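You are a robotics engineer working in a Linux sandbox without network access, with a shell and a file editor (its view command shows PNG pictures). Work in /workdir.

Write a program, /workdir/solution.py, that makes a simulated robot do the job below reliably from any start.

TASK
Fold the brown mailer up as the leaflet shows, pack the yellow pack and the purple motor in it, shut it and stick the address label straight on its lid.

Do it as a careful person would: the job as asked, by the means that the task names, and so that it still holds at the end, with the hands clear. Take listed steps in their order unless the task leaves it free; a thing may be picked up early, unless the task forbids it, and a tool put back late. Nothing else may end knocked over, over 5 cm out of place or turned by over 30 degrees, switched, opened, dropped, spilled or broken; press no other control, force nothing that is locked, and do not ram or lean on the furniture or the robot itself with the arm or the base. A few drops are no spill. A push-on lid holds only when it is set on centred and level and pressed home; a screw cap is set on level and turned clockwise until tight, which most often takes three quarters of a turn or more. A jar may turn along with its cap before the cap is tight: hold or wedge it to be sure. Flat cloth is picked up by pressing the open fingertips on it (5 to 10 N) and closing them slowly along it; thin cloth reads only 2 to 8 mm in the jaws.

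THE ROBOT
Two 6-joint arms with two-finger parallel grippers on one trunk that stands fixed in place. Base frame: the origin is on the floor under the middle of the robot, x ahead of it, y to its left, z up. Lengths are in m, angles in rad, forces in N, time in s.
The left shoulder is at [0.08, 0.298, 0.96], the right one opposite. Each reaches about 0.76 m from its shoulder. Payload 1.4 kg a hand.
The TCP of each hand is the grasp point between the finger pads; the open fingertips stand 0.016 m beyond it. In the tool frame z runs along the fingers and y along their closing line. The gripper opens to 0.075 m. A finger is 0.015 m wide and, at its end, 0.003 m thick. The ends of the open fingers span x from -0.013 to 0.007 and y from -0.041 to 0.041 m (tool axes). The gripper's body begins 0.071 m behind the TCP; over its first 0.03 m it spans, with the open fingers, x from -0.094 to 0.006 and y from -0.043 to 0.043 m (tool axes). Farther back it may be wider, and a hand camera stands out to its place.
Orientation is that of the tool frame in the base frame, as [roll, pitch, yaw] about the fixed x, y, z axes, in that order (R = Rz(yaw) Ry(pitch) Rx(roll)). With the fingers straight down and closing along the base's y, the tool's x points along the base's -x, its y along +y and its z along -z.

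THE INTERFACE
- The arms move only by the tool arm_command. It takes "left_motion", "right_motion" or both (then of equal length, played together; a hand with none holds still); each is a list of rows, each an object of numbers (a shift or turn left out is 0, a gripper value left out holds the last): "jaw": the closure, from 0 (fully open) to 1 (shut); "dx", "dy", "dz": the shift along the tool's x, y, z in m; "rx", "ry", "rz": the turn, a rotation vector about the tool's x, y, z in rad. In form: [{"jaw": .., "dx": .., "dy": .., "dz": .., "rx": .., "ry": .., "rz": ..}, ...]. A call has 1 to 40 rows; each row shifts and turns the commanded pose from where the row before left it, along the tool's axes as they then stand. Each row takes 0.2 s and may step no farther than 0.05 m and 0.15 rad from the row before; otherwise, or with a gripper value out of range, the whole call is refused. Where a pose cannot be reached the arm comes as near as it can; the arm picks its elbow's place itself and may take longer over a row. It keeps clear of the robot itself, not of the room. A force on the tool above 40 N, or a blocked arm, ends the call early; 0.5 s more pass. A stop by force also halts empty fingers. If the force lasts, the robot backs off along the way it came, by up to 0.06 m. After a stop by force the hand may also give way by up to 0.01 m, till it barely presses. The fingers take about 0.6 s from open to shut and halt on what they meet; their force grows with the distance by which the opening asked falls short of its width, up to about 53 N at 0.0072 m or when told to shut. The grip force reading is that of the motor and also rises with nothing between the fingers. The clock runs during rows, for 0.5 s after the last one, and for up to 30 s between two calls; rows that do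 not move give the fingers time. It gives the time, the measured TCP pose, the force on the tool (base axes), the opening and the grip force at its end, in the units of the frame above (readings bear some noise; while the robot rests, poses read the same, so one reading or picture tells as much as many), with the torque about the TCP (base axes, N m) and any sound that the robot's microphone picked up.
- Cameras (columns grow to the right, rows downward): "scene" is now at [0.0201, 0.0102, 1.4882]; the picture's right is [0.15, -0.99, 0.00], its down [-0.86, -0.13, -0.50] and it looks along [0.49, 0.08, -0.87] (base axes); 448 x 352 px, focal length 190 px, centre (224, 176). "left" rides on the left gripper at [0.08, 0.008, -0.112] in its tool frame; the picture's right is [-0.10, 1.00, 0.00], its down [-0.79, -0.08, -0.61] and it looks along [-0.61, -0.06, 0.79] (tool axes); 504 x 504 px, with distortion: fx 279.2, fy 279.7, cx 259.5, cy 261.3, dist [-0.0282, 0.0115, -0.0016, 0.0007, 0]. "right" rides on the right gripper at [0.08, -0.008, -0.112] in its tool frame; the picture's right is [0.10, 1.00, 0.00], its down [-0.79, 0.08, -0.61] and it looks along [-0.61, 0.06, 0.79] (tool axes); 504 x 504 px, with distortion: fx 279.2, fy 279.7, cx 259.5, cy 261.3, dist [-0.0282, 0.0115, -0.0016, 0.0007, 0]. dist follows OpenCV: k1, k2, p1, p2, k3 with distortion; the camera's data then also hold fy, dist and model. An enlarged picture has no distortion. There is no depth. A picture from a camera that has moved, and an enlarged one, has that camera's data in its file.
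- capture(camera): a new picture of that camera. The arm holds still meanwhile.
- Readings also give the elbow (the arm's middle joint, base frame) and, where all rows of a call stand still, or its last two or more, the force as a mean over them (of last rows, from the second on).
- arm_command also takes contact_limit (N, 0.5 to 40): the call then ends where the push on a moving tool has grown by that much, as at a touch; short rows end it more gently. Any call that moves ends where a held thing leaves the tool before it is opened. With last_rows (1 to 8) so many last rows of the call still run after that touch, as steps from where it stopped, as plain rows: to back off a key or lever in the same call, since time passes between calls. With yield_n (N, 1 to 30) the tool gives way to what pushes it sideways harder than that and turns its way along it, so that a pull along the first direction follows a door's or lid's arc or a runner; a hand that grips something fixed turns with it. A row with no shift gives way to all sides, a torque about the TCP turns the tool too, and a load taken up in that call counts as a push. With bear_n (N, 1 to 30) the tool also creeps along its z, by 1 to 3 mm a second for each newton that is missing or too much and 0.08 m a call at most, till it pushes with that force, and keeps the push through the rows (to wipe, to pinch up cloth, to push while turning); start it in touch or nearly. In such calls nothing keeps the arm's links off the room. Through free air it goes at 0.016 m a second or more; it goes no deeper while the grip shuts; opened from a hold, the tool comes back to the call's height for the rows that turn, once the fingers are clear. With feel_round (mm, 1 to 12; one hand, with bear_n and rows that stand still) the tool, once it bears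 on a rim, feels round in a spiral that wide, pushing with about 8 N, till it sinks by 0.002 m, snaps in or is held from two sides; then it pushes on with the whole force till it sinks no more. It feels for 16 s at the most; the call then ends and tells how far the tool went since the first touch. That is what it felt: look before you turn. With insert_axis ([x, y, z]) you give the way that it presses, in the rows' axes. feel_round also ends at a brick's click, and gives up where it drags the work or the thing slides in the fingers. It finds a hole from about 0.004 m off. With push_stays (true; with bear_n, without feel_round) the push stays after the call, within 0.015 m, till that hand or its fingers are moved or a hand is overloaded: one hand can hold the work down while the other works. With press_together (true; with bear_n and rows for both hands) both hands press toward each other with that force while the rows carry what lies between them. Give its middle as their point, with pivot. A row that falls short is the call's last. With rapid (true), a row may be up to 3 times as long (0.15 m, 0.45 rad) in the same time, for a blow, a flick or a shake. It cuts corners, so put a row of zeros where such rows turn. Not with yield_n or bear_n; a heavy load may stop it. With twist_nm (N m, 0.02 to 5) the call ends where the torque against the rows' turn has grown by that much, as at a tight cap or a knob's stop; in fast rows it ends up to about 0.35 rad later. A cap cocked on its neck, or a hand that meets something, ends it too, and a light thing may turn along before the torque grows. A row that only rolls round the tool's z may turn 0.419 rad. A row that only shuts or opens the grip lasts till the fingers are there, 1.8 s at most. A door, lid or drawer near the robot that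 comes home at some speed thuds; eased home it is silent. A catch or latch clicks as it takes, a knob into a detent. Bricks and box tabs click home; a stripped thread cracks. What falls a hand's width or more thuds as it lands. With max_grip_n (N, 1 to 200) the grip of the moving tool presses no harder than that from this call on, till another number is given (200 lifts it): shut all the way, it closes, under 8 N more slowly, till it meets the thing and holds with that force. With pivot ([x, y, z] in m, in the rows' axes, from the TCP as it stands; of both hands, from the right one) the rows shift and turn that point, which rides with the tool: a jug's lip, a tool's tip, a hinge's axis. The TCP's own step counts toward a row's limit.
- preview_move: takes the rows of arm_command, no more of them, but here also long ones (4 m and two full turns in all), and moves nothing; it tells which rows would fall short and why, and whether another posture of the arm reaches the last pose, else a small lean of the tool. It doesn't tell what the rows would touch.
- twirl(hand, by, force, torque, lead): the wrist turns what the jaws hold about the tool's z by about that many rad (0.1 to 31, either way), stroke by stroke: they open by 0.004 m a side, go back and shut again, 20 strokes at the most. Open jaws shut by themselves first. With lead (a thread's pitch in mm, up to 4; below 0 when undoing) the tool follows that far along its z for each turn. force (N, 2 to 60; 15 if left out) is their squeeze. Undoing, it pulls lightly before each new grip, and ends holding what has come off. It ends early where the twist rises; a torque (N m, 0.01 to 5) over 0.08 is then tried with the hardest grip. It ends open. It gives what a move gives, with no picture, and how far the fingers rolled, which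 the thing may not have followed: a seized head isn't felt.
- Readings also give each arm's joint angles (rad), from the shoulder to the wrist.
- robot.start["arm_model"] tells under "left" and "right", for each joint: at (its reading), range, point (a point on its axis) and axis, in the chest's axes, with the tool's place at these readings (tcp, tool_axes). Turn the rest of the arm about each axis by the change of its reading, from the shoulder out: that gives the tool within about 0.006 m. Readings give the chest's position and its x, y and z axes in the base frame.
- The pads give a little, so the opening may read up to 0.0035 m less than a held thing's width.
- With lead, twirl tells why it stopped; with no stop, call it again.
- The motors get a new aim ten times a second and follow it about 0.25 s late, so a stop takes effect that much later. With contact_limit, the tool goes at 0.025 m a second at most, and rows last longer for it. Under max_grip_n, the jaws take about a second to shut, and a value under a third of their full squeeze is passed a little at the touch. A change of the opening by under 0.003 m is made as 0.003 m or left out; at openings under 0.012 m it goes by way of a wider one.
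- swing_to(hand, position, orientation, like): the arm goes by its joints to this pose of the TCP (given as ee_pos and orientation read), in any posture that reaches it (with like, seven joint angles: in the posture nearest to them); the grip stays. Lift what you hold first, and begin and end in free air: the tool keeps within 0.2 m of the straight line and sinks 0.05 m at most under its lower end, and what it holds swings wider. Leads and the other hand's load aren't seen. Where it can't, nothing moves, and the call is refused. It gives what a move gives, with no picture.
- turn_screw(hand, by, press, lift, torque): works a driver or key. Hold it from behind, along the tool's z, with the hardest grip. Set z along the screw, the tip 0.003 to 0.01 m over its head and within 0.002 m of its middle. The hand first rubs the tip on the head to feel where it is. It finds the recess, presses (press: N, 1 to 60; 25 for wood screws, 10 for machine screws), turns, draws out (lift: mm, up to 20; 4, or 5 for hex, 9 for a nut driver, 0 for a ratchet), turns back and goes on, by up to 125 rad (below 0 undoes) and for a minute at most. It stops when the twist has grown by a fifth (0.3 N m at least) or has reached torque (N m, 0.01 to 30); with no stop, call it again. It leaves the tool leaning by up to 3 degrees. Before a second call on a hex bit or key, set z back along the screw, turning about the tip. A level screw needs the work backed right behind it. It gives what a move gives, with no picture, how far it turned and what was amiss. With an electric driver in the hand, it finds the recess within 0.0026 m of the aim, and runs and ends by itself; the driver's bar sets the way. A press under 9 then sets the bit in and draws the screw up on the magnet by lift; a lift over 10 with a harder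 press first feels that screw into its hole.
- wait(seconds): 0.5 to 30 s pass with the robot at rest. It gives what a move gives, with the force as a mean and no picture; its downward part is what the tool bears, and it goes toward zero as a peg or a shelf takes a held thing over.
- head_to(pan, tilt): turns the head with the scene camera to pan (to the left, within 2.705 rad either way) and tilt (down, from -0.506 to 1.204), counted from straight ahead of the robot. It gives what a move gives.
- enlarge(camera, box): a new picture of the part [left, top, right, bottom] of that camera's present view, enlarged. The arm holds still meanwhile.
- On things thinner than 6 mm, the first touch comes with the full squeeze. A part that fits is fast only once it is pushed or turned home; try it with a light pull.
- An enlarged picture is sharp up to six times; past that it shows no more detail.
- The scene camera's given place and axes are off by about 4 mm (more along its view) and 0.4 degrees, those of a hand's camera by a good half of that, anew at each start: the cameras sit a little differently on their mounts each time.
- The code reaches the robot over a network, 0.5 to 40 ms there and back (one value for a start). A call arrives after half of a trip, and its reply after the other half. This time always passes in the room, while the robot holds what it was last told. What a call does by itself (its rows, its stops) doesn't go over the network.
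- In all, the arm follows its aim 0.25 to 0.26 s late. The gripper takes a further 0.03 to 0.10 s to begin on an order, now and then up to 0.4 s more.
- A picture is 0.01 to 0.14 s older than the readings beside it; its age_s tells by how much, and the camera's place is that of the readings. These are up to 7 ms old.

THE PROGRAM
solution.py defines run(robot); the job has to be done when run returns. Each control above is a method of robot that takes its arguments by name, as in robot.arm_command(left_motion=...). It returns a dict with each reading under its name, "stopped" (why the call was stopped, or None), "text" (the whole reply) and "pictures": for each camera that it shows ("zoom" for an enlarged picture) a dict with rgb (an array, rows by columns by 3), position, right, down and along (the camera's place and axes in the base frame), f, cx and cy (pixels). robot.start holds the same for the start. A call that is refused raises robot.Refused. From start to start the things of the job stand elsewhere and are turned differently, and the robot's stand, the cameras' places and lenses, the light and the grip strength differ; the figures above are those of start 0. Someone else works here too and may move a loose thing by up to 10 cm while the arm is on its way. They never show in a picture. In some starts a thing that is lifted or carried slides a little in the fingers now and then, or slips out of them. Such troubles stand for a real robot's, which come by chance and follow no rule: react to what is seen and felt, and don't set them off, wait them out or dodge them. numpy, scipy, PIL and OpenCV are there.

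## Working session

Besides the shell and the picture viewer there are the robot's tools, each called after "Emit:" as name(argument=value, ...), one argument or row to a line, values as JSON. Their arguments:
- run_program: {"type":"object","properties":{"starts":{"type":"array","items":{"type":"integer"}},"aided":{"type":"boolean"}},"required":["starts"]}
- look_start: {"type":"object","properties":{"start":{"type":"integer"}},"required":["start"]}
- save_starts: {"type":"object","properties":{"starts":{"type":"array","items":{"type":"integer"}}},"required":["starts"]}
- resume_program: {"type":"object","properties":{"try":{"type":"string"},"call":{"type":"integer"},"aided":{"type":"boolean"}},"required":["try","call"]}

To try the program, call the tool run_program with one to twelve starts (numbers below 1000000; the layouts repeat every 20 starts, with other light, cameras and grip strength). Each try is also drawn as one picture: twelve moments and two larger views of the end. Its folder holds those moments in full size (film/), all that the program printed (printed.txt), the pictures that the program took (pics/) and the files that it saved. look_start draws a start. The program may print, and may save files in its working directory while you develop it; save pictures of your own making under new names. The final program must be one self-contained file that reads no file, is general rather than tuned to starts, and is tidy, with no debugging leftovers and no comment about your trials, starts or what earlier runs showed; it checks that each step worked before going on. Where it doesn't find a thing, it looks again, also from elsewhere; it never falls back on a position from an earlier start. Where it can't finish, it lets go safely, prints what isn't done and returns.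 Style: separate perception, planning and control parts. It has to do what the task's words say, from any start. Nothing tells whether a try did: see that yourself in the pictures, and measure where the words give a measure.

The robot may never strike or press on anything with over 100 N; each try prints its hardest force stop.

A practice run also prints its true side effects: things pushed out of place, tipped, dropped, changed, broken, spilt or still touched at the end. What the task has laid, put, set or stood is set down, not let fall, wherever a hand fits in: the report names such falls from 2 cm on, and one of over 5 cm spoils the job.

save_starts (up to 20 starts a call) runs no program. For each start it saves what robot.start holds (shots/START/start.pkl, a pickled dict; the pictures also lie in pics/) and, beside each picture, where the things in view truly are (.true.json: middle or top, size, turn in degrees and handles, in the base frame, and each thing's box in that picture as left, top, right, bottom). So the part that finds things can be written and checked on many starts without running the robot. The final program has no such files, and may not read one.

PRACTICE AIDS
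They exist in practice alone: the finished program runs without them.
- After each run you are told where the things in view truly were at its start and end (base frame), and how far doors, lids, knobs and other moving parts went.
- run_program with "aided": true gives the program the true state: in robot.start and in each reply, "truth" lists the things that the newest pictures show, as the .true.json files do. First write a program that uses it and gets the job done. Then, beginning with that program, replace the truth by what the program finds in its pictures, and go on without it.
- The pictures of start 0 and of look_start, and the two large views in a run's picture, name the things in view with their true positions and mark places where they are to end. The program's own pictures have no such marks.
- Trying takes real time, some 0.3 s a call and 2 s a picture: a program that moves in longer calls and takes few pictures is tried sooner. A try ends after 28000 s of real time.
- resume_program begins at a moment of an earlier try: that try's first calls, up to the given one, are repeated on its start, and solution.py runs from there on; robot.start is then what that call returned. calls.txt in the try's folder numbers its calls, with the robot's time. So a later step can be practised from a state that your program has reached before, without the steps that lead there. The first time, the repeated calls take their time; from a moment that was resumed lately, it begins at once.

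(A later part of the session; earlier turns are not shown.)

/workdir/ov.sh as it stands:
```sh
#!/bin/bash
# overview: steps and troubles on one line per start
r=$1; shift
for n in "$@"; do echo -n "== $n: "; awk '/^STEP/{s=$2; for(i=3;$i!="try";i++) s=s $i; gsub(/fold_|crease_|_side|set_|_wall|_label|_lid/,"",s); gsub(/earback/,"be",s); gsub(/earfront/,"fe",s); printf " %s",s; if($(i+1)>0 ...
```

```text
truly, parts that move: brown mailer right front ear turns from 90 (shut) to 0 (open) degrees: -0 at the start, -9.9 to 163.4 on the way, 89.4 at the end; brown mailer left inner wall turns from 90 (shut) to 0 (open) degrees: -0 at the start, -0 to 111.8 on the way, 89.4 at the end; brown mailer left front ear turns from 90 (shut) to 0 (open) degrees: -0 at the start, -9.9 to 167.6 on the way, 89.4 at the end; brown mailer left wall top turns from 90 (shut) to 0 (open) degrees: -0 at the start, -0.2 to 98.2 on the way, 90 at the end; brown mailer left outer wall turns from 90 (shut) to 0 (open) degrees: -0 at the start, -0 to 90.4 on the way, 89.6 at the end; brown mailer right inner wall turns from 90 (shut) to 0 (open) degrees: -0 at the start, -0 to 111.8 on the way, 89 at the end; brown mailer right wall top turns from 90 (shut) to 0 (open) degrees: -0 at the start, -0 to 98.2 on the way, 90.3 at the end; brown mailer right outer wall turns from 90 (shut) to 0 (open) degrees: 0 at the start, -0.5 to 90.4 on the way, 89.6 at the end
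DONE ('smooth_label', ())

start 8198: the program ran to its end; ended at 9 s after 14 calls; force stops 0; side effects: none; picture: runs/080_start8198/film.png
truly, at the start (base frame, m): brown mailer middle [0.456, -0.061, 0.75], turned -90.0 degrees; yellow pack middle [0.659, 0.127, 0.762], turned 132.0 degrees; brown mailer inside top [0.46, -0.061, 0.752], turned -90.0 degrees; purple motor middle [0.438, 0.282, 0.767], turned -167.0 degrees; address label middle [0.461, -0.376, 0.824], turned -90.0 degrees; brown mailer right front ear middle [0.374, -0.164, 0.75], turned to -0.0 degrees (shut 90.0, open 0.0); brown mailer front wall middle [0.373, -0.061, 0.75], turned to 0.0 degrees (shut 90.0, open 0.0); brown mailer left front ear middle [0.373, 0.041, 0.75], turned to -0.0 degrees (shut 90.0, open 0.0); brown mailer left inner wall middle [0.455, 0.126, 0.75], turned to -0.0 degrees (shut 90.0, open 0.0); brown mailer right outer wall middle [0.457, -0.177, 0.75], turned to 0.0 degrees (shut 90.0, open 0.0); brown mailer left wall top middle [0.456, 0.091, 0.75], turned to -0.0 degrees (shut 90.0, open 0.0); brown mailer right wall top middle [0.457, -0.213, 0.75], turned to -0.0 degrees (shut 90.0, open 0.0); brown mailer left outer wall middle [0.456, 0.055, 0.75], turned to -0.0 degrees (shut 90.0, open 0.0); brown mailer right inner wall middle [0.457, -0.248, 0.75], turned to -0.0 degrees (shut 90.0, open 0.0); brown mailer right back ear middle [0.54, -0.163, 0.75], turned to 0.0 degrees (shut 90.0, open 0.0); parcel board middle [0.531, -0.061, 0.744], turned -90.0 degrees
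truly, at the end (base frame, m): brown mailer middle [0.456, -0.061, 0.75], turned -90.0 degrees; yellow pack middle [0.659, 0.127, 0.762], turned 132.0 degrees; brown mailer inside top [0.46, -0.061, 0.752], turned -90.0 degrees; purple motor middle [0.438, 0.282, 0.767], turned -167.0 degrees; address label middle [0.461, -0.376, 0.824], turned -90.0 degrees; label feeder middle [0.504, -0.376, 0.786], turned -90.0 degrees; brown mailer right inner wall middle [0.457, -0.248, 0.75], turned to -0.0 degrees (shut 90.0, open 0.0); brown mailer right wall top middle [0.457, -0.213, 0.75], turned to -0.0 degrees (shut 90.0, open 0.0); brown mailer right front ear middle [0.374, -0.164, 0.75], turned to -0.0 degrees (shut 90.0, open 0.0); brown mailer right outer wall middle [0.457, -0.177, 0.75], turned to 0.0 degrees (shut 90.0, open 0.0)
truly, parts that move: brown mailer right front ear turns from 90 (shut) to 0 (open) degrees: -0 at the start, -0 to -0 on the way, -0 at the end; brown mailer front wall turns from 90 (shut) to 0 (open) degrees: 0 at the start, 0 to 0 on the way, 0 at the end; brown mailer left front ear turns from 90 (shut) to 0 (open) degrees: -0 at the start, -0 to -0 on the way, -0 at the end; brown mailer left inner wall turns from 90 (shut) to 0 (open) degrees: -0 at the start, -0 to -0 on the way, -0 at the end; brown mailer right outer wall turns from 90 (shut) to 0 (open) degrees: 0 at the start, 0 to 0 on the way, 0 at the end; brown mailer left wall top turns from 90 (shut) to 0 (open) degrees: -0 at the start, -0 to -0 on the way, -0 at the end; brown mailer right wall top turns from 90 (shut) to 0 (open) degrees: -0 at the start, -0 to -0 on the way, -0 at the end; brown mailer left outer wall turns from 90 (shut) to 0 (open) degrees: -0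 at the start, -0 to -0 on the way, -0 at the end
/workdir/src/d_see.py:203: RuntimeWarning: Mean of empty slice.
  return view.on_level(np.argwhere(image[::3, ::3])[:, ::-1] * 3, floor)[:, :2].mean(0)
  ret = um.true_divide(
/workdir/src/d_see.py:48: RuntimeWarning: invalid value encountered in cast
  cv2.fillConvexPoly(image, cv2.convexHull(np.int32(corners * 8)), number, cv2.LINE_8, 3)
/workdir/src/h_ctrl.py:217: RuntimeWarning: invalid value encountered in cast
  box = np.r_[middle - half, middle + half].round().astype(int).tolist()
GAVE UP the flat mailer was not found ('', ())

start 9205: the program ran to its end; ended at 1395 s after 560 calls; force stops 0; side effects: none; picture: runs/080_start9205/film.png
truly, at the start (base frame, m): brown mailer middle [0.429, 0.019, 0.75], turned -107.0 degrees; yellow pack middle [0.436, 0.324, 0.762], turned 61.0 degrees; brown mailer inside top [0.433, 0.018, 0.752], turned -107.0 degrees; purple motor middle [0.647, 0.181, 0.767], turned -150.0 degrees; address label middle [0.461, -0.306, 0.824], turned -90.0 degrees; brown mailer left front ear middle [0.38, 0.141, 0.75], turned to -0.0 degrees (shut 90.0, open 0.0); brown mailer front wall middle [0.349, 0.043, 0.75], turned to 0.0 degrees (shut 90.0, open 0.0); brown mailer left outer wall middle [0.462, 0.13, 0.75], turned to -0.0 degrees (shut 90.0, open 0.0); brown mailer left wall top middle [0.473, 0.165, 0.75], turned to -0.0 degrees (shut 90.0, open 0.0); brown mailer right front ear middle [0.321, -0.055, 0.75], turned to -0.0 degrees (shut 90.0, open 0.0); brown mailer left inner wall middle [0.483, 0.198, 0.75], turned to -0.0 degrees (shut 90.0, open 0.0); brown mailer right inner wall middle [0.376, -0.16, 0.75], turned to -0.0 degrees (shut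 90.0, open 0.0); brown mailer right wall top middle [0.386, -0.126, 0.75], turned to -0.0 degrees (shut 90.0, open 0.0); brown mailer right outer wall middle [0.396, -0.092, 0.75], turned to 0.0 degrees (shut 90.0, open 0.0); brown mailer left back ear middle [0.538, 0.094, 0.75], turned to 0.0 degrees (shut 90.0, open 0.0); brown mailer back wall middle [0.51, -0.005, 0.75], turned to -0.0 degrees (shut 90.0, open 0.0)
truly, at the end (base frame, m): purple motor middle [0.408, -0.049, 0.77], turned -163.0 degrees; address label middle [0.429, -0.074, 0.815], turned -74.0 degrees; label feeder middle [0.504, -0.305, 0.786], turned -90.0 degrees; brown mailer right wall top middle [0.444, -0.144, 0.816], turned to 89.9 degrees (shut 90.0, open 0.0); brown mailer right outer wall middle [0.445, -0.147, 0.783], turned to 89.6 degrees (shut 90.0, open 0.0); brown mailer right inner wall middle [0.443, -0.14, 0.784], turned to 89.5 degrees (shut 90.0, open 0.0); brown mailer right lid wing middle [0.438, -0.117, 0.799], turned to 143.3 degrees (shut 90.0, open 0.0)
truly, parts that move: brown mailer left front ear turns from 90 (shut) to 0 (open) degrees: -0 at the start, -20.3 to 166.1 on the way, 89.5 at the end; brown mailer front wall turns from 90 (shut) to 0 (open) degrees: 0 at the start, 0 to 143.7 on the way, 89.2 at the end; brown mailer left outer wall turns from 90 (shut) to 0 (open) degrees: -0 at the start, -0.1 to 90.4 on the way, 89.6 at the end; brown mailer left wall top turns from 90 (shut) to 0 (open) degrees: -0 at the start, -0.1 to 98.1 on the way, 91.9 at the end; brown mailer right front ear turns from 90 (shut) to 0 (open) degrees: -0 at the start, -20.3 to 162.4 on the way, 89.4 at the end; brown mailer left inner wall turns from 90 (shut) to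 0 (open) degrees: -0 at the start, -0 to 110.4 on the way, 87.5 at the end; brown mailer right inner wall turns from 90 (shut) to 0 (open) degrees: -0 at the start, -0 to 110.3 on the way, 89.5 at the end; brown mailer right wall top turns from 90 (shut) to 0 (open) degrees: -0 at the start, -0 to 98.1 on the way, 89.9 at the end
DONE ('smooth_label', ())

start 10227: the program ran to its end; ended at 941 s after 368 calls; force stops 0; side effects: none; picture: runs/080_start10227/film.png
truly, at the start (base frame, m): brown mailer middle [0.466, 0.07, 0.75], turned -90.0 degrees; yellow pack middle [0.629, 0.262, 0.762], turned 38.0 degrees; brown mailer inside top [0.47, 0.07, 0.752], turned -90.0 degrees; purple motor middle [0.402, 0.332, 0.767], turned -21.0 degrees; address label middle [0.469, -0.245, 0.824], turned -90.0 degrees; brown mailer right front ear middle [0.384, -0.032, 0.75], turned to -0.0 degrees (shut 90.0, open 0.0); brown mailer front wall middle [0.383, 0.07, 0.75], turned to 0.0 degrees (shut 90.0, open 0.0); brown mailer right outer wall middle [0.466, -0.046, 0.75], turned to 0.0 degrees (shut 90.0, open 0.0); brown mailer right wall top middle [0.466, -0.082, 0.75], turned to -0.0 degrees (shut 90.0, open 0.0); brown mailer right inner wall middle [0.466, -0.117, 0.75], turned to -0.0 degrees (shut 90.0, open 0.0); brown mailer left front ear middle [0.384, 0.173, 0.75], turned to -0.0 degrees (shut 90.0, open 0.0); brown mailer right back ear middle [0.549, -0.032, 0.75], turned to 0.0 degrees (shut 90.0, open 0.0); parcel board middle [0.541, 0.07, 0.744], turned -90.0 degrees; brown mailer left outer wall middle [0.466, 0.186, 0.75], turned to -0.0 degrees (shut 90.0, open 0.0); label feeder middle [0.512, -0.245, 0.786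], turned -90.0 degrees; brown mailer back wall middle [0.551, 0.07, 0.75], turned to -0.0 degrees (shut 90.0, open 0.0)
truly, at the end (base frame, m): brown mailer middle [0.441, 0.198, 0.75], turned -73.0 degrees; brown mailer inside top [0.445, 0.199, 0.752], turned -73.0 degrees; purple motor middle [0.402, 0.332, 0.767], turned -21.0 degrees; address label middle [0.47, -0.245, 0.824], turned -90.0 degrees; brown mailer left lid wing middle [0.465, 0.305, 0.865], turned to -1.3 degrees (shut 90.0, open 0.0); brown mailer left wall top middle [0.418, 0.275, 0.815], turned to 92.6 degrees (shut 90.0, open 0.0); brown mailer left front ear middle [0.39, 0.266, 0.782], turned to 89.6 degrees (shut 90.0, open 0.0); brown mailer left outer wall middle [0.417, 0.278, 0.783], turned to 89.6 degrees (shut 90.0, open 0.0); brown mailer left inner wall middle [0.419, 0.271, 0.784], turned to 86.8 degrees (shut 90.0, open 0.0); brown mailer left back ear middle [0.446, 0.283, 0.782], turned to 89.5 degrees (shut 90.0, open 0.0); label feeder middle [0.512, -0.245, 0.786], turned -90.0 degrees; brown mailer tuck flap middle [0.494, 0.214, 0.944], turned to -0.0 degrees (shut 90.0, open 0.0); brown mailer lid middle [0.493, 0.214, 0.865], turned to 0.5 degrees (shut 90.0, open 0.0); brown mailer front wall middle [0.392, 0.183, 0.783], turned to 89.6 degrees (shut 90.0, open 0.0); model lighthouse middle [0.64, -0.66, 0.866], turned -90.0 degrees
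truly, parts that move: brown mailer right front ear turns from 90 (shut) to 0 (open) degrees: -0 at the start, -23.1 to 157.9 on the way, 88.3 at the end; brown mailer front wall turns from 90 (shut) to 0 (open) degrees: 0 at the start, 0 to 144.8 on the way, 89.6 at the end; brown mailer right outer wall turns from 90 (shut) to 0 (open) degrees: 0 at the start, 0 to 90.4 on the way, 56.1 at the end; brown mailer right wall top turns from 90 (shut) to 0 (open) degrees: -0 at the start, -0 to 98.7 on the way, 56.9 at the end; brown mailer right inner wall turns from 90 (shut) to 0 (open) degrees: -0 at the start, -0 to 98.5 on the way, 57.9 at the end; brown mailer left front ear turns from 90 (shut) to 0 (open) degrees: -0 at the start, -23.1 to 171.7 on the way, 89.6 at the end; brown mailer right back ear turns from 90 (shut) to 0 (open) degrees: 0 at the start, -61 to 150.2 on the way, 89.5 at the end; brown mailer left outer wall turns from 90 (shut) to 0 (open) degrees: -0 at the start, -0 to 90.4 on the way, 89.6 at the end
STOP ('roll_side', ('R',))

start 11253: the program ran to its end; ended at 1374 s after 586 calls; force stops 0; side effects: none; picture: runs/080_start11253/film.png
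truly, at the start (base frame, m): brown mailer middle [0.415, 0.14, 0.75], turned -90.0 degrees; yellow pack middle [0.622, 0.441, 0.762], turned 162.0 degrees; brown mailer inside top [0.419, 0.14, 0.752], turned -90.0 degrees; purple motor middle [0.524, 0.321, 0.767], turned -21.0 degrees; address label middle [0.418, -0.175, 0.824], turned -90.0 degrees; brown mailer right front ear middle [0.332, 0.038, 0.75], turned to -0.0 degrees (shut 90.0, open 0.0); brown mailer left front ear middle [0.332, 0.243, 0.75], turned to -0.0 degrees (shut 90.0, open 0.0); brown mailer right wall top middle [0.415, -0.012, 0.75], turned to -0.0 degrees (shut 90.0, open 0.0); brown mailer right outer wall middle [0.415, 0.024, 0.75], turned to 0.0 degrees (shut 90.0, open 0.0); brown mailer front wall middle [0.331, 0.14, 0.75], turned to 0.0 degrees (shut 90.0, open 0.0); brown mailer right inner wall middle [0.415, -0.047, 0.75], turned to -0.0 degrees (shut 90.0, open 0.0); brown mailer left wall top middle [0.415, 0.292, 0.75], turned to -0.0 degrees (shut 90.0, open 0.0); brown mailer left inner wall middle [0.415, 0.327, 0.75], turned to -0.0 degrees (shut 90.0, open 0.0); brown mailer left outer wall middle [0.415, 0.256, 0.75], turned to -0.0 degrees (shut 90.0, open 0.0); brown mailer right back ear middle [0.498, 0.038, 0.75], turned to 0.0 degrees (shut 90.0, open 0.0); label feeder middle [0.461, -0.175, 0.786], turned -90.0 degrees
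truly, at the end (base frame, m): brown mailer middle [0.428, 0.024, 0.75], turned -95.0 degrees; yellow pack middle [0.428, -0.003, 0.765], turned -165.0 degrees; brown mailer inside top [0.432, 0.024, 0.752], turned -95.0 degrees; purple motor middle [0.419, 0.054, 0.77], turned 7.0 degrees; address label middle [0.418, -0.175, 0.824], turned -90.0 degrees; model lighthouse middle [0.59, -0.61, 0.866], turned -90.0 degrees; teal platter middle [0.59, -0.61, 0.814], turned -90.0 degrees; label feeder middle [0.461, -0.175, 0.786], turned -90.0 degrees
truly, parts that move: brown mailer right front ear turns from 90 (shut) to 0 (open) degrees: -0 at the start, -12.8 to 161.9 on the way, 89.4 at the end; brown mailer left front ear turns from 90 (shut) to 0 (open) degrees: -0 at the start, -12.8 to 168.6 on the way, 89.5 at the end; brown mailer right wall top turns from 90 (shut) to 0 (open) degrees: -0 at the start, -0 to 98.2 on the way, 89.7 at the end; brown mailer right outer wall turns from 90 (shut) to 0 (open) degrees: 0 at the start, 0 to 90.3 on the way, 89.6 at the end; brown mailer front wall turns from 90 (shut) to 0 (open) degrees: 0 at the start, 0 to 140.8 on the way, 89.5 at the end; brown mailer right inner wall turns from 90 (shut) to 0 (open) degrees: -0 at the start, -0 to 111.7 on the way, 89.7 at the end; brown mailer left wall top turns from 90 (shut) to 0 (open) degrees: -0 at the start, -0.4 to 98 on the way, 91.7 at the end; brown mailer left inner wall turns from 90 (shut) to 0 (open) degrees: -0 at the start, -0 to 111.4 on the way, 87.7 at the end
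STOP ('fold_wing', ('L',))

start 12277: the program ran to its end; ended at 1338 s after 599 calls; force stops 0; side effects: none; picture: runs/080_start12277/film.png
truly, at the start (base frame, m): brown mailer middle [0.519, -0.087, 0.75], turned 32.0 degrees; yellow pack middle [0.679, 0.183, 0.762], turned -111.0 degrees; brown mailer inside top [0.517, -0.084, 0.752], turned 32.0 degrees; purple motor middle [0.427, 0.308, 0.767], turned 130.0 degrees; address label middle [0.468, -0.375, 0.824], turned -90.0 degrees; brown mailer left inner wall middle [0.361, -0.186, 0.75], turned to -0.0 degrees (shut 90.0, open 0.0); brown mailer left wall top middle [0.39, -0.168, 0.75], turned to -0.0 degrees (shut 90.0, open 0.0); brown mailer tuck flap middle [0.389, 0.121, 0.75], turned to -0.0 degrees (shut 90.0, open 0.0); brown mailer left outer wall middle [0.421, -0.149, 0.75], turned to -0.0 degrees (shut 90.0, open 0.0); brown mailer left lid wing middle [0.35, 0.003, 0.75], turned to 0.0 degrees (shut 90.0, open 0.0); brown mailer left front ear middle [0.476, -0.211, 0.75], turned to -0.0 degrees (shut 90.0, open 0.0); brown mailer left back ear middle [0.388, -0.072, 0.75], turned to 0.0 degrees (shut 90.0, open 0.0); brown mailer lid middle [0.431, 0.054, 0.75], turned to -0.0 degrees (shut 90.0, open 0.0); brown mailer right lid wing middle [0.512, 0.105, 0.75], turned to 0.0 degrees (shut 90.0, open 0.0); label feeder middle [0.511, -0.375, 0.786], turned -90.0 degrees; brown mailer back wall middle [0.474, -0.016, 0.75], turned to -0.0 degrees (shut 90.0, open 0.0)
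truly, at the end (base frame, m): brown mailer middle [0.421, 0.019, 0.75], turned -91.0 degrees; yellow pack middle [0.432, -0.02, 0.765], turned 0.0 degrees; brown mailer inside top [0.425, 0.019, 0.752], turned -91.0 degrees; purple motor middle [0.427, 0.041, 0.77], turned 179.0 degrees; address label middle [0.468, -0.375, 0.824], turned -90.0 degrees; label feeder middle [0.511, -0.375, 0.786], turned -90.0 degrees
truly, parts that move: brown mailer left inner wall turns from 90 (shut) to 0 (open) degrees: -0 at the start, -0.1 to 110.6 on the way, 89 at the end; brown mailer left wall top turns from 90 (shut) to 0 (open) degrees: -0 at the start, -0.1 to 98.1 on the way, 90.3 at the end; brown mailer tuck flap turns from 90 (shut) to 0 (open) degrees: -0 at the start, -1 to 0.8 on the way, 0.1 at the end; brown mailer left outer wall turns from 90 (shut) to 0 (open) degrees: -0 at the start, -4.4 to 90.4 on the way, 89.6 at the end; brown mailer left lid wing turns from 90 (shut) to 0 (open) degrees: 0 at the start, -2.3 to 161.1 on the way, 95.6 at the end; brown mailer left front ear turns from 90 (shut) to 0 (open) degrees: -0 at the start, -22.3 to 161.1 on the way, 89.4 at the end; brown mailer left back ear turns from 90 (shut) to 0 (open) degrees: 0 at the start, -52.9 to 161.6 on the way, 89.5 at the end; brown mailer lid turns from 90 (shut) to 0 (open) degrees: -0 at the start, -7.3 to 15.1 on the way, 7 at the end
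STOP ('fold_wing', ('R',))
```

```bash
cd /workdir; cp -r src src_v5; ./ov.sh 080 1040 2062 3084 4112 5134 6155 7176 8198 9205 10227 11253 12277 | cut -c1-700
```

```text
== 1040:  begin front back back68 beL~ beL back68#1@149 beL#1@161 beR~ beR feL feR back87 rollL seatL rollR~ rollR seatL seatR packpack~ packpack packmotor wingL wingL#1@410 packmotor#1@422[the jaws missed the motor] packmotor#2@440 wingL#2@464 wingL#3@476 packpack#1@488 wingL#4@513 => STOP ('fold_wing', ('L',)) t=1236 cpu=443
== 2062:  begin~ begin front back[no room to fold the back wall] back#1@113~ back#1@127 back68 beL back68#1@169 beR~ beL#1@196 beR feL feR back87 rollL back87#1@284 beR#1@296 back87#2@308 rollL#1@320 rollL#2@349 rollL#3@375 rollL#4@401 => STOP ('roll_side', ('L',)) t=1162 cpu=565
== 3084:  begin front back back68 beL beR~ beR feL feR back87 rollL seatL rollR~ rollR seatL seatR~ seatR packpack~ packpack packmotor packmotor#1@385[the motor is not in sight] packmotor#2@405[the motor has been moved] packmotor#2@419[the motor has been moved] packmotor#2@433[the motor has been moved] packmotor#2@447[the motor has been moved] packmotor#3@461 wingL wingL#1@498 wingR tuck shut stick smooth => DONE ('smooth_label', ()) t=1255 cpu=406
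== 4112:  begin front back back68 beL beR~ beR feL feR back87 rollL seatL rollR~ rollR seatL seatR packpack~ packpack packmotor wingL wingR wingR#1@373 tuck~ tuck shut shut#1@419[the right hand cannot reach] shut#2@431[the right hand cannot reach] stick smooth => DONE ('smooth_label', ()) t=1215 cpu=417
== 5134:  begin front back back68 beL beR~ beR feL feR back87 rollL~ rollL seatL rollR seatL seatR rollR#1@297~ rollR#1@311 seatL seatR rollR#2@352 seatL seatR packpack~ packpack packmotor wingL wingL#1@471 wingR wingR#1@496 tuck~ tuck shut shut#1@542[the right hand cannot reach] stick smooth => DONE ('smooth_label', ()) t=1431 cpu=466
== 6155:  begin front back back68 beL~ beL beR feL feR back87 rollL seatL rollR~ rollR seatL seatR~ seatR packpack packmotor wingL wingL#1@373 wingL#2@385 packpack#1@397[no room to move the pack] wingL#3@405~ wingL#3@419 wingL#4@431 => STOP ('fold_wing', ('L',)) t=1064 cpu=393
== 7176:  begin front back back68 beL~ beL beR~ beR feL feR back87 rollL seatL rollR~ rollR seatL seatR packpack~ packpack packmotor[stopped in row 4 (left hand): the held] packmotor#1@419 wingL wingL#1@465 wingR wingR#1@505 tuck shut shut#1@545 shut#2@554 stick smooth => DONE ('smooth_label', ()) t=1333 cpu=449
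== 8198: [the board is not in sight][the board is not in sight][-9223372036854775808 is not a number f] => GAVE UP the flat mailer was not found ('', ()) t=9 cpu=2
== 9205:  begin front back back68 beL~ beL beR~ beR feL feR back87 rollL seatL rollR~ rollR seatL seatR packpack~ packpack packmotor wingL wingL#1@386 wingR wingR#1@410 wingR#2@422 wingR#3@434~ wingR#3@448 tuck~ tuck shut shut#1@494 shut#2@503 stick smooth => DONE ('smooth_label', ()) t=1394 cpu=498
== 10227:  begin front back back68 beL~ beL beR~ beR feL feR back87 rollL seatL rollR~ rollR[the fingers did not get round the side] rollR#1@321[no room to roll the side wall] rollR#2@327[no room to roll the side wall] rollR#3@333 seatL rollR#4@368 => STOP ('roll_side', ('R',)) t=939 cpu=424
== 11253:  begin front back back68 beL~ beL back68#1@162 beL#1@174 beR feL feR back87 back87#1@266 rollL~ beR#1@292 back87#2@312 rollL seatL rollR~ rollR seatL seatR~ seatR packpack packmotor wingL wingL#1@507 wingL#2@527~ wingL#2@546 wingL#3@566 wingL#4@586 => STOP ('fold_wing', ('L',)) t=1373 cpu=515
== 12277:  begin front back~ back back68 beL back68#1@157 beR~ beL#1@188 beR feL feR back87 back87#1@280 rollL seatL rollR~ rollR seatL seatR packpack~ packpack packpack#1@426 packmotor wingL wingL#1@499 wingR wingR#1@539 wingR#2@559 wingR#3@579 wingR#4@599 => STOP ('fold_wing', ('R',)) t=1337 cpu=486
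```

```bash
cd /workdir && cat > wing.sh <<'E'
#!/bin/bash
r=$1; shift
for d in runs/${r}_start*; do awk -v n=${d#*start} '/^STEP/{on=($2=="fold_wing"); tag=$3; tr=""} on&&/plan fold/&&!/ELSE/{p=$0; sub(/.*hold_flip=[^ ]* /,"",p); gsub(/last_|eading|ilt|oll|urn_at|=/,"",p); sub(/ cost.*/,"",p)} on&&/^ +[0-9]+ c/{if(match($0,"wing" tag "=-?[0-9]+")) tr=tr " " substr($0,RSTART+6,RLENGTH-6); else tr=tr " ."} on&&/look/&&tr!=" . . ."{w="";if(match($0,"wing" tag "=[^ ]+")) w=substr($0,RSTART,RLENGTH); l=""; if(match($0," lid=[^ ]+")) l=substr($0,RSTART,RLENGTH); print n,tag,p,"|",tr,"=>",w l}' $d/log.txt; done
E
chmod +x wing.sh; ./wing.sh 079 | cut -c1-170; echo; ./wing.sh 080 | cut -c1-190
```

```text
21 L h2.43 t34.4 r-76.6 h52.7 t69.8 r-77.6 t109 v0.162 room 18 |  . . . 166 99 => wingL=100
21 R h181 t34.7 r-89 h130 t69.7 r-65 t86.1 v0.162 room 9 |  . . . 150 88 => wingR=89
23 L h9.45 t55.1 r-145 h39.2 t63.5 r-152 t90.2 v0.162 room 18 |  . . . 167 100 => wingL=100
23 R h165 t51.4 r-50.1 h139 t75 r-50.3 t69.1 v0.162 room 8 |  . . . 172 102 => wingR=105
26 L h28.1 t63.6 r-105 h51.3 t67.4 r-103 t107 v0.162 room 18 |  -6 -6 -6 163 97 => wingL=97
26 R h183 t57.5 r-28.3 h137 t55 r-25.1 t76.8 v0.162 room 9 |  6 6 6 172 102 => wingR=100
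28 L h6.47 t53.2 r-146 h35.2 t64.4 r-168 t96.2 v0.162 room 18 |  . . . 172 103 => wingL=99
28 R h169 t46.8 r-58.6 h136 t70.8 r-55.5 t72.4 v0.162 room 9 |  . . . 170 101 => wingR=100
29 L h20.1 t54.4 r-130 h40.1 t75 r-132 t99.1 v0.162 room 18 |  . . . 164 98 => wingL=94
29 R h176 t48.7 r-4.6 h169 t73.2 r70.7 t71.1 v0.172 room 13 |  . . . 171 102 => wingR=92
30 L h0.664 t32.8 r-92.3 h47.3 t72.1 r-92.8 t101 v0.162 room 17 |  . . . 167 99 => wingL=105
30 R h165 t47.1 r-131 h125 t62 r-130 t75.5 v0.162 room 11 |  . . . 75 43 => wingR=48
30 R h158 t0.899 r-74.5 h136 t73.4 r-65.4 t62.9 v0.162 room 9 |  43 43 43 165 98 => wingR=97
31 L h30.6 t51.6 r-95.2 h50.4 t67.7 r-94.8 t103 v0.162 room 17 |  6 6 6 160 95 => wingL=97
31 R h168 t60.1 r-73.5 h135 t74.6 r-75.7 t81.9 v0.163 room 11 |  . . . 166 99 => wingR=93
33 L h31.6 t44.9 r-1.95 h45.2 t61.3 r-8.03 t74.2 v0.163 room 16 |  . . . 162 97 => wingL=97
33 R h153 t29.9 r-93.4 h134 t73.4 r-80.3 t74 v0.166 room 8 |  . . . 164 98 => wingR=95
37 L h19.2 t53.7 r-135 h39.8 t75 r-135 t105 v0.162 room 17 |  . . . 166 99 => wingL=100
37 R h172 t34.7 r-130 h127 t63.3 r-126 t72.7 v0.162 room 11 |  . . . 73 41 => wingR=49
37 R h148 t39 r-107 h126 t75 r-107 t102 v0.162 room 10 |  41 41 41 162 96 => wingR=96
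39 L h37.1 t59.3 r-91 h46.6 t75 r-90.9 t100 v0.162 room 18 |  . . . 162 96 => wingL=97
39 R h164 t43.6 r-129 h130 t70.9 r-128 t73.8 v0.162 room 9 |  9 9 9 68 39 => wingR=49
39 R h208 t13.5 r-74.1 h140 t75 r-108 t62 v0.163 room 12 |  . . . . => wingR=44
39 R h170 t14.2 r-84.8 h139 t75 r-84.7 t72.2 v0.162 room 12 |  39 39 39 163 97 => wingR=94

1040 L h4.77 t35.5 r-72.1 h50 t65.2 r-78.8 t96 v0.162 room 18 |  . . . 18 7 => wingL=20
1040 L h11.5 t26.1 r-54.8 h49.5 t68.1 r-53.6 t68 v0.162 room 18 |  7 7 7 47 25 => wingL=40
1040 L h20.2 t22.9 r-46.8 h46.9 t68.3 r-46.8 t80.7 v0.162 room 18 |  25 25 25 49 26 => wingL=40
1040 L h21.3 t19.9 r-32 h48.7 t63.3 r-32.8 t66.6 v0.162 room 16 |  26 26 26 60 33 => wingL=45 lid=3(!0)
11253 L h8.46 t54.5 r-66.4 h52.8 t66.9 r-65.5 t104 v0.162 room 17 |  -8 -8 -8 -8 . 18 27 20 30 34 35 17 17 => wingL=26(!17) lid=1(!5)
11253 L h35.2 t45.6 r-33 h52.7 t68 r-40 t90.4 v0.162 room 19 |  17 17 17 17 29 36 39 45 52 59 62 34 34 => wingL=45(!34) lid=2(!6)
11253 L h33.1 t11.5 r-29.9 h48.9 t69.3 r-29.5 t57.7 v0.162 room 16 |  . 34 34 34 34 34 34 . 34 => wingL=42
11253 L h15.1 t0 r-44 h48.1 t71.5 r-44.2 t50.1 v0.162 room 17 |  34 34 34 34 46 60 51 47 54 57 57 34 34 => wingL=43
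11253 L h39.8 t14.5 r-25.4 h48.6 t71.8 r-27.6 t50 v0.162 room 16 |  34 34 34 34 43 60 62 54 59 63 64 36 36 => wingL=43 lid=5
12277 L h1.89 t58.9 r-156 h32.8 t74.7 r-157 t103 v0.162 room 18 |  . . . . 11 31 45 46 40 48 52 29 29 => wingL=30
12277 L h29.4 t32.7 r-49.5 h52.4 t72.2 r-51.5 t106 v0.162 room 18 |  29 29 29 29 42 58 75 103 128 141 161 96 96 => wingL=97
12277 R h183 t28.1 r-104 h126 t68.8 r-104 t81.1 v0.162 room 16 |  . . . . 10 22 26 21 24 27 28 13 13 => wingR=30
12277 R h161 t53.8 r-53.1 h139 t75 r-53.3 t90.5 v0.162 room 16 |  13 13 13 13 25 39 50 45 53 64 70 40 40 => wingR=56
12277 R h149 t33.8 r-143 h128 t66.4 r-138 t105 v0.162 room 15 |  40 39 39 39 50 66 48 43 51 56 59 40 40 => wingR=57
12277 R h156 t7.6 r-148 h129 t58.7 r-144 t75.8 v0.162 room 16 |  40 39 39 39 49 63 49 45 55 59 60 40 39 => wingR=59
3084 L h11.2 t50.5 r-60.7 h52.2 t65.3 r-62.1 t88.6 v0.162 room 18 |  . . . 106 64 => wingL=65
3084 L h29.2 t23 r-109 h42.5 t75 r-114 t76.6 v0.162 room 18 |  64 64 64 153 91 => wingL=91
3084 R h183 t28.1 r-109 h132 t67.8 r-104 t73.9 v0.162 room 17 |  5 5 5 157 94 => wingR=95
4112 L h1.09 t44.4 r-74.2 h54 t66.3 r-73.9 t70.5 v0.162 room 18 |  . . . 168 100 => wingL=101
4112 R h172 t43 r-120 h123 t59.7 r-120 t95.5 v0.162 room 10 |  . . . 40 20 => wingR=34
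4112 R h156 t55.6 r-79.9 h128 t64.3 r-79.6 t93.1 v0.162 room 9 |  20 20 20 172 102 => wingR=100
5134 L h-0.528 t33.2 r-71.4 h52.6 t71.3 r-70.5 t99.7 v0.162 room 18 |  . . . 36 20 => wingL=14
5134 L h20.5 t31.9 r-62.9 h52.3 t74.9 r-57.3 t96.2 v0.162 room 18 |  20 20 20 155 92 => wingL=93
5134 R h184 t49.3 r-134 h161 t75 r73.8 t76.6 v0.163 room 15 |  . . . 75 42 => wingR=43
5134 R h154 t34 r-163 h137 t61.9 r-161 t51.7 v0.162 room 14 |  42 42 42 154 92 => wingR=94
6155 L h2.01 t30.9 r-75.5 h53.9 t67.1 r-76 t83.5 v0.162 room 18 |  . . . 25 11 => wingL=22
6155 L h28 t40 r-47.8 h48.5 t69.5 r-46.7 t98.1 v0.162 room 18 |  11 11 11 53 28 => wingL=46
6155 L h25.1 t0 r-35.2 h49.1 t70.4 r-42.8 t50.4 v0.162 room 18 |  28 28 28 56 30 => wingL=45
6155 L h50 t15.5 r-23.4 h50.8 t75 r-23.6 t50 v0.162 room 17 |  30 30 30 30 => wingL=44 lid=3(!7)
6155 L h22.5 t0.0913 r-39 h49.9 t74.4 r-39.1 t50 v0.162 room 17 |  30 30 30 60 33 => wingL=48 lid=4(!7)
7176 L h12 t42.6 r-56.7 h52.3 t62.3 r-45.7 t61.7 v0.162 room 17 |  . . . . 10 21 38 38 48 61 67 38 38 => wingL=39
7176 L h23.5 t47.8 r-122 h45.1 t73.2 r-122 t102 v0.162 room 19 |  38 38 38 38 48 69 78 101 124 143 162 96 96 => wingL=97
7176 R h181 t29.9 r-108 h127 t68.1 r-106 t86.8 v0.162 room 19 |  4 4 4 4 13 23 26 26 46 67 78 45 44 => wingR=46
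7176 R h134 t60.2 r-66.6 h131 t70.1 r-65.3 t105 v0.162 room 17 |  44 44 44 44 55 79 93 115 132 149 167 99 99 => wingR=95
9205 L h6.54 t39.9 r-70.8 h54 t64.6 r-69.3 t83.2 v0.162 room 18 |  . . . 79 45 => wingL=46
9205 L h41.8 t3.99 r-29 h49.4 t73.6 r-29.7 t50.9 v0.162 room 16 |  45 45 45 157 94 => wingL=94
9205 R h183 t28.6 r-102 h127 t64.4 r-102 t93.4 v0.162 room 18 |  . . . 26 12 => wingR=23
9205 R h172 t47 r-43.2 h143 t74.9 r-42.8 t88.4 v0.162 room 18 |  12 12 12 66 37 => wingR=49
9205 R h168 t34.7 r-59 h138 t75 r-61.5 t72.3 v0.162 room 18 |  37 37 37 100 58 => wingR=69
9205 R h136 t26.3 r-131 h133 t69.8 r-133 t50.3 v0.162 room 17 |  . . . . => wingR=68
9205 R h157 t0.142 r-136 h133 t72.7 r-135 t50 v0.162 room 17 |  58 58 58 169 101 => wingR=101
```

```bash
cd /workdir && W=400 ./st.sh 080 'fold_wing L try [01]' 12277 7176 | sed -E 's/ (fe|be|outer|top|inner)[LR]=[-0-9(!)]+//g; s/ (front|back)=[0-9]+//g' | cut -c1-150 | head -70; diff <(sed -n '/def fold_wing/,/def shut_lid/p' src_v4/i_steps.py) <(sed -n '/def fold_wing/,/def shut_lid/p' src/i_steps.py); sed -n 1,63p src/c_box.py | grep -n -i -E "wing|lid"
```

```text
== 12277
STEP fold_wing L try 0 call 479 t=1071
 plan fold the wingL left hold_u=0.046 hold_skew=18.9 hold_flip=-0.802 heading=1.89 tilt=58.9 roll=-156 last_heading=32.8 last_tilt=74.7 last_roll=-15
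 1 c482 l o0 e[-1,1,0] F[1,0,0] r o36 e[0,2,2] F[-1,0,1] | 470 16 -90.0
 2 c484 l o0 e[-1,1,0] F[1,-1,0] r o2 e[-1,1,1] F[-1,0,1] | 470 16 -90.0
 3 c485 l o0 e[-1,1,0] F[-1,0,0] r o2 e[-1,1,1] F[1,2,13] | 469 16 -90.0
 4 c486 l o0 e[1,1,3] F[-2,0,0] r o2 e[-1,1,1] F[1,2,12] | 469 16 -90.0 lid=8
 5 c487 l o0 e[-5,-1,-3] F[6,1,-1] r o2 e[-1,1,1] F[0,2,14] | 468 15 -90.0 tip=5 wingL=11
 6 c488 l o0 e[-3,-1,-2] F[3,3,1] r o2 e[-1,1,1] F[0,1,14] | 468 15 -90.0 tip=6 wingL=31
 7 c489 l o0 e[0,0,-2] F[3,2,0] r o2 e[-1,1,1] F[0,1,13] | 468 15 -90.0 tip=6 wingL=45
 8 c490 l o0 e[11,6,1] F[2,3,0] r o2 e[-2,0,1] F[0,2,13] | 469 15 -90.0 tip=6 wingL=46
 9 c491 l o0 e[19,8,6] F[0,3,0] r o2 e[-2,1,1] F[1,1,12] | 469 14 -91.0 tip=6 lid=5 wingL=40
 10 c492 l o0 e[19,11,11] F[1,3,2] r o2 e[-2,1,1] F[0,0,11] | 469 13 -91.0 tip=6 lid=5 wingL=48
 11 c494 l o0 e[20,18,11] F[0,4,2] r o2 e[0,0,1] F[0,0,13] | 471 10 -92.0 lid=8 wingL=52
 16 c495 l o0 e[0,1,-3] F[2,0,-1] r o2 e[-2,0,1] F[0,-1,13] | 470 11 -92.0 tip=5 wingL=29
 20 c496 l o0 e[0,1,-3] F[-1,-1,0] r o36 e[-3,2,-2] F[2,2,0] | 470 12 -91.0 wingL=29
 look p498 467 15 -91.0 wingL=30  | packIN 34 8 94 (2 1 -0) motorIN -23 4 -89 (2 -0 -0) feeder 498 -372 -90 (-1 -0 -0)
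STEP fold_wing L try 1 call 499 t=1111
 plan fold the wingL left hold_u=0.032 hold_skew=28.1 hold_flip=-0.616 heading=29.4 tilt=32.7 roll=-49.5 last_heading=52.4 last_tilt=72.2 last_roll=-5
 1 c502 l o0 e[1,1,0] F[0,0,0] r o36 e[-2,-1,1] F[-1,-2,0] | 470 12 -91.0 wingL=29
 2 c504 l o0 e[1,1,0] F[1,0,0] r o2 e[-1,-1,1] F[0,0,1] | 471 11 -92.0 wingL=29
 3 c505 l o0 e[1,1,0] F[0,0,1] r o2 e[-1,-1,1] F[0,2,14] | 470 10 -92.0 wingL=29
 4 c506 l o0 e[1,0,1] F[-3,-1,0] r o2 e[-1,-1,1] F[1,1,12] | 470 10 -92.0 wingL=29
 5 c507 l o0 e[-6,-2,-2] F[3,-1,0] r o2 e[-1,-1,1] F[-1,0,14] | 470 10 -92.0 wingL=42
 6 c508 l o0 e[-3,-3,-2] F[4,1,0] r o2 e[-1,-1,1] F[-1,-1,14] | 470 10 -92.0 wingL=58
 7 c509 l o0 e[2,-1,0] F[0,2,0] r o2 e[-1,-1,2] F[0,0,14] | 470 9 -92.0 wingL=75
 8 c510 l o0 e[2,-1,0] F[1,1,0] r o2 e[-1,-1,2] F[0,-1,14] | 470 9 -92.0 wingL=103
 9 c511 l o0 e[3,-2,5] F[-1,1,1] r o2 e[-1,-1,2] F[0,-1,14] | 470 9 -92.0 wingL=128
 10 c512 l o0 e[5,2,4] F[-1,1,1] r o2 e[-1,-1,2] F[1,0,12] | 470 9 -92.0 lid=-6 wingL=141
 11 c514 l o0 e[6,4,4] F[-1,1,0] r o2 e[-1,-1,2] F[1,0,12] | 470 9 -92.0 lid=-7 wingL=161
 16 c515 l o0 e[2,1,-1] F[1,-1,0] r o2 e[-1,-2,1] F[0,0,14] | 470 9 -92.0 wingL=96
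 20 c516 l o0 e[3,1,-1] F[0,-1,0] r o36 e[0,1,-2] F[1,1,0] | 469 9 -92.0 wingL=96
 look p518 467 12 -92.1 wingL=97  | packIN 34 10 94 (1 0 -1) motorIN -25 5 -87 (1 -0 -1) feeder 498 -372 -91 (-1 -0 -1)
== 7176
STEP fold_wing L try 0 call 445 t=990
 plan fold the wingL left hold_u=0.052 hold_skew=23.5 hold_flip=-0.761 heading=12 tilt=42.6 roll=-56.7 last_heading=52.3 last_tilt=62.3 last_roll=-45.
 1 c448 l o0 e[1,2,0] F[-1,-1,-1] r o36 e[0,-2,1] F[-1,0,1] | 470 128 -91.0 wingR=4
 2 c450 l o0 e[1,2,0] F[0,1,0] r o3 e[0,-1,1] F[-1,0,-1] | 471 128 -91.0 tip=5 wingR=4
 3 c451 l o0 e[1,2,0] F[0,0,-1] r o3 e[0,0,1] F[0,1,14] | 471 128 -91.0 tip=5 wingR=4
 4 c452 l o0 e[1,2,3] F[2,0,1] r o3 e[0,0,2] F[1,1,13] | 471 128 -91.0 tip=5 lid=10 wingR=4
 5 c453 l o0 e[-8,-4,-2] F[2,1,0] r o3 e[0,0,2] F[1,-1,15] | 471 128 -91.0 tip=6 wingL=10
 6 c454 l o0 e[-1,-2,1] F[2,2,1] r o3 e[0,0,2] F[2,0,14] | 471 128 -91.0 tip=8 lid=5 wingL=21
 7 c455 l o0 e[2,1,1] F[5,4,-1] r o3 e[0,0,2] F[0,1,13] | 471 128 -91.0 tip=8 lid=5 wingL=38
 8 c456 l o0 e[11,6,7] F[4,3,0] r o3 e[0,-1,1] F[0,0,15] | 471 128 -91.0 tip=8 lid=8 wingL=38
 9 c457 l o0 e[17,12,8] F[1,4,0] r o3 e[-1,-1,1] F[0,0,15] | 471 128 -91.0 tip=8 lid=7 wingL=48
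 10 c458 l o0 e[20,21,9] F[1,6,-1] r o3 e[1,-1,1] F[0,-1,13] | 475 123 -93.0 tip=6 lid=5 wingL=61
 11 c460 l o0 e[22,23,8] F[0,5,1] r o3 e[1,-2,1] F[0,-1,15] | 476 119 -94.0 wingL=67
 16 c461 l o0 e[-2,0,-1] F[0,-2,-2] r o3 e[1,-2,2] F[0,0,14] | 474 121 -93.0 tip=6 wingL=38 wingR=4
 20 c462 l o0 e[-2,0,-1] F[0,-1,-1] r o36 e[1,1,-2] F[0,1,0] | 472 124 -92.0 wingL=38 wingR=4
 look p464 472 124 -91.5(!89) wingL=39 wingR=6  | packIN 36 10 96 (2 0 -2) motorIN -30 8 -84 (1 1 -1) feeder 495 -144 -90 (-2 1 -1)
STEP fold_wing L try 1 call 465 t=1033
 plan fold the wingL left hold_u=0.047 hold_skew=16.7 hold_flip=-1 heading=23.5 tilt=47.8 roll=-122 last_heading=45.1 last_tilt=73.2 last_roll=-122 tu
 1 c468 l o0 e[0,0,0] F[-1,0,-1] r o36 e[-1,-2,0] F[-1,-2,1] | 472 124 -92.0 wingL=38 wingR=4
 2 c470 l o0 e[0,0,0] F[0,0,-1] r o3 e[0,-1,1] F[0,-1,0] | 473 124 -92.0 tip=5 wingL=38 wingR=4
 3 c471 l o0 e[0,0,0] F[0,0,0] r o3 e[0,0,2] F[2,1,13] | 472 124 -92.0 tip=5 wingL=38 wingR=4
 4 c472 l o0 e[1,0,3] F[1,1,1] r o3 e[0,0,1] F[0,1,13] | 472 123 -92.0 tip=5 wingL=38
 5 c473 l o0 e[-7,-5,-2] F[2,1,0] r o3 e[-1,-1,1] F[0,0,14] | 472 123 -92.0 tip=5 wingL=48
 6 c474 l o0 e[-6,-6,-1] F[4,3,0] r o3 e[-1,-1,1] F[1,0,11] | 472 123 -92.0 tip=5 wingL=69
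 7 c475 l o0 e[0,-2,-1] F[2,2,0] r o3 e[-1,-1,1] F[0,-1,14] | 472 123 -92.0 tip=5 wingL=78
 8 c476 l o0 e[2,1,1] F[1,2,0] r o3 e[-1,-1,1] F[0,1,13] | 472 122 -92.0 wingL=101
 9 c477 l o0 e[4,1,3] F[-1,3,2] r o3 e[-1,-2,1] F[2,1,11] | 473 121 -93.0 wingL=124
 10 c478 l o0 e[5,1,4] F[-3,2,1] r o3 e[-1,-1,1] F[1,2,11] | 473 120 -93.0 lid=-6 wingL=143
 11 c480 l o0 e[7,5,4] F[-2,1,2] r o3 e[-1,-1,1] F[0,0,11] | 473 120 -93.0 lid=-8 wingL=162
 16 c481 l o0 e[0,0,-3] F[0,-1,-2] r o3 e[-1,-2,1] F[-1,-2,14] | 473 120 -93.0 wingL=96 wingR=4
 20 c482 l o0 e[1,0,-3] F[1,0,-1] r o36 e[-1,0,-3] F[0,0,-2] | 472 120 -93.0 wingL=96 wingR=4
 look p484 472 121 -92.2(!89) wingL=97 wingR=5  | packIN 33 13 102 (2 1 1) motorIN -31 8 -80 (1 1 1) feeder 495 -144 -90 (-3 1 -1)
5c5,6
<         parts = [part * (side, 1) for part in (rectangle(0.102, 0.128, 0.145, 0.185), rectangle(0.05, 0.092, 0.1165, 0.216))]
---
>         parts = [part * (side, 1) for part in (rectangle(0.102, 0.128, 0.145, 0.185), rectangle(0.05, 0.092, 0.1165, 0.216),
>                                                rectangle(0.08, 0.128, 0.192, 0.21))]
13c14
<             release = self.hold_front(s, at(angles[0]).backed(0.06), **hold, upright=scene.angles["front"])
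---
>             _, release = self.hold_front(s, at(angles[0]).backed(0.06), **hold, upright=scene.angles["front"])
15,16c16
<             for w in release:
<                 s.via(None, w)
---
>             release()
4:# The mailer: its panels, in the frame of its base (x to the right, y to the lid, z up)
9:          "lid": ("back", (0, 0.1165, 0), X), "tuck": ("lid", (0, 0.216, 0), X)}
19:            "lid": both_halves([(0.0724, 0.1165), (0.0724, 0.216)]),
28:            ("wing", "lid", 0.0724, [(0.0724, 0.118), (0.095, 0.124), (0.115, 0.140), (0.128, 0.162), (0.128, 0.19),
```

```bash
cd /workdir && for r in 079 080; do for d in runs/${r}_start*; do awk -v n=${d#*start} '/look/{l=$0} /^STEP fold_wing L try 0/{match(l,/front=[^ ]+ back=[^ ]+/); printf "%s: %s; ", n, substr(l,RSTART,RLENGTH); exit}' $d/log.txt; done; echo; done; sed -n 20,130p src/d_see.py
```

```text
21: front=88 back=88; 23: front=89 back=89; 26: front=88 back=89; 28: front=88 back=89; 29: front=89 back=90; 30: front=88 back=89; 31: front=87 back=88; 33: front=89 back=89; 37: front=87 back=89; 39: front=88 back=88; 
1040: front=81 back=88; 11253: front=82(!89) back=89; 12277: front=85 back=88; 3084: front=81(!89) back=89; 4112: front=88 back=89; 5134: front=85 back=90; 6155: front=81 back=89; 7176: front=84(!89) back=89; 9205: front=80 back=88; 
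        self.purple = (0.8 * r + 0.2 * b - g > 0.022 * total) & (b - g > 0.05 * total)
        self.white = (np.minimum(r, b) > 0.8 * self.rgb.max(-1)) & (g > 1.35 * np.median(g))
        self.card = np.clip(8 * (2 * r - g - b) / total, -1, 1) * ~(self.yellow | self.purple)      # -1 on the board
        self.green = (self.card < -0.8) & (g > 1.04 * b)

    def pixels(self, P):
        P = apply(inv(self.T), P)
        x, y = np.moveaxis(P[..., :2] / np.maximum(P[..., 2:], 0.01), -1, 0)
        if self.distortion is not None:
            k1, k2, p1, p2, _ = self.distortion
            r = np.minimum(x * x + y * y, 4)
            gain = 1 + k1 * r + k2 * r * r + 2 * (p1 * y + p2 * x)
            x, y = x * gain + p2 * r, y * gain + p1 * r
        return np.stack([x, y], -1) * self.focal + self.centre

    def shows(self, pixels, margin=3):
        return ((pixels > margin) & (pixels < self.size - 1 - margin)).all(-1)

    def on_level(self, pixels, z):
        """Where the rays of these pixels meet a level plane."""
        ray = turned(self.T[:3, :3], vec(*np.moveaxis((pixels - self.centre) / self.focal, -1, 0), 1))
        return self.T[:3, 3] + ray * (z - self.T[2, 3]) / ray[..., 2:]


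def paint(shape, polygons):
    """An image in which convex polygons are filled with their numbers, from one on."""
    image = np.zeros(shape, np.uint8)
    for number, corners in enumerate(polygons, 1):
        cv2.fillConvexPoly(image, cv2.convexHull(np.int32(corners * 8)), number, cv2.LINE_8, 3)
    return image


def sample(image, pixels):
    flat = np.float32(pixels).reshape(-1, pixels.shape[-2], 2)
    return cv2.remap(image, flat, None, cv2.INTER_LINEAR, borderMode=cv2.BORDER_REPLICATE).reshape(pixels.shape[:-1])


# ======================================================================================
# Perception: the mailer's pose and fold angles
# ======================================================================================
FOLDS = list(HINGES)[1:]


def edge_samples(gap=0.008):
    """Points along the panels' edges: their panel, place and outward way, and whether the card is cut or creased there."""
    found = []
    for k, name in enumerate(HINGES):
        outline = OUTLINES[name]
        for a, b in zip(outline, np.roll(outline, -1, 0)):
            count, out = int(np.linalg.norm(b - a) / gap), unit([b[1] - a[1], a[0] - b[0]])
            for p in a + np.outer((np.arange(count) + 0.5) / max(count, 1), b - a):
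                cut = all(beyond(OUTLINES[other], p) > 0.001 for other in HINGES if other != name)
                found.append((k, [*p, 0], [*out * np.sign(out @ (p - outline.mean(0))), 0], cut))
    return map(np.array, zip(*found))


EDGE_PANEL, EDGE_POINT, EDGE_OUT, EDGE_CUT = edge_samples()
PANEL_CORNERS = {name: np.c_[outline, np.zeros(len(outline))] for name, outline in OUTLINES.items()}


class Outline:
    """How a view would show the mailer, for a stack of poses and of fold angles."""

    def __init__(self, view, box, angles):
        self.view, poses = view, {"base": box}
        for name, angle in zip(FOLDS, angles.T):
            poses[name] = poses[HINGES[name][0]] @ fold(name, angle)
        self.poses = list(poses.values())

    def _carried(self, shift):
        P = EDGE_POINT + shift
        return np.concatenate([apply(T, P[EDGE_PANEL == k]) for k, T in enumerate(self.poses)], 1)

    def trace(self):
        """Of each edge point: its pixel, the outward way there, half the width of the card's rim, and whether it shows."""
        view, P = self.view, self._carried(0)
        self.middle = view.pixels(P)
        along, out, up = (view.pixels(self._carried(shift * CARD / 2)) - self.middle for shift in (np.cross(Z, EDGE_OUT), EDGE_OUT, Z))
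        across = along[..., ::-1] * (1, -1) / (np.linalg.norm(along, axis=-1, keepdims=True) + 1e-9)
        self.out = across * np.sign(dot(across, out))[..., None]
        self.length, self.shown = np.linalg.norm(along, axis=-1) * 0.016 / CARD, view.shows(self.middle)
        near = np.zeros(P.shape[:2])
        for k, (name, T) in enumerate(zip(HINGES, self.poses)):
            into = inv(T)
            eye, Q = apply(into, view.T[:3, 3])[:, None], apply(into, P)
            near[:, EDGE_PANEL == k] = np.sign(eye[..., 2])
            behind = np.nonzero((Q[..., 2] * np.sign(eye[..., 2]) < -0.001) & self.shown)
            eye, Q = eye[behind[0], 0], Q[behind]
            self.shown[behind] = beyond(OUTLINES[name], Q + (eye - Q) * Q[:, 2:] / (Q - eye)[:, 2:]) > 0.001
        self.face = near * dot(up, self.out)
        return self

    def evidence(self, offset=0.0):
        """How much the picture looks like the card's edge at an offset from each point: against the board, and at all."""
        def fall(image, at, span):
            ends = [sample(image, self.middle + (offset + at + step)[..., None] * self.out) for step in (-span, span)]
            return ends[0] - ends[1], np.minimum(ends[0], -ends[1])

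        view, rim = self.view, np.abs(self.face)
        on_board = np.clip(2 * fall(view.card, rim, 3)[1], 0, 1) * np.maximum(fall(view.card, rim, 1.2)[0], 0) / 2
        down, up = fall(view.light, self.face, 1.2)[0], -fall(view.light, rim, 1.2)[0]
        step = np.maximum(np.maximum(down, 0) + np.maximum(up, 0) - 0.04, 0)
        return on_board * self.shown, step / (step + 0.2) * self.shown

    def covered(self):
        """For each candidate: the card that it covers, less the board, and how well its panels part light from shade."""
        view, found = self.view, []
        corners = [apply(T, PANEL_CORNERS[name]) for name, T in zip(HINGES, self.poses)]
        depth = np.array([np.linalg.norm(P.mean(1) - view.T[:3, 3], axis=1) for P in corners]).T
        card, light = (cv2.resize(image, None, fx=0.5, fy=0.5, interpolation=cv2.INTER_AREA) for image in (view.card, view.light))
        on_card = np.flatnonzero(card > 0.5)
```

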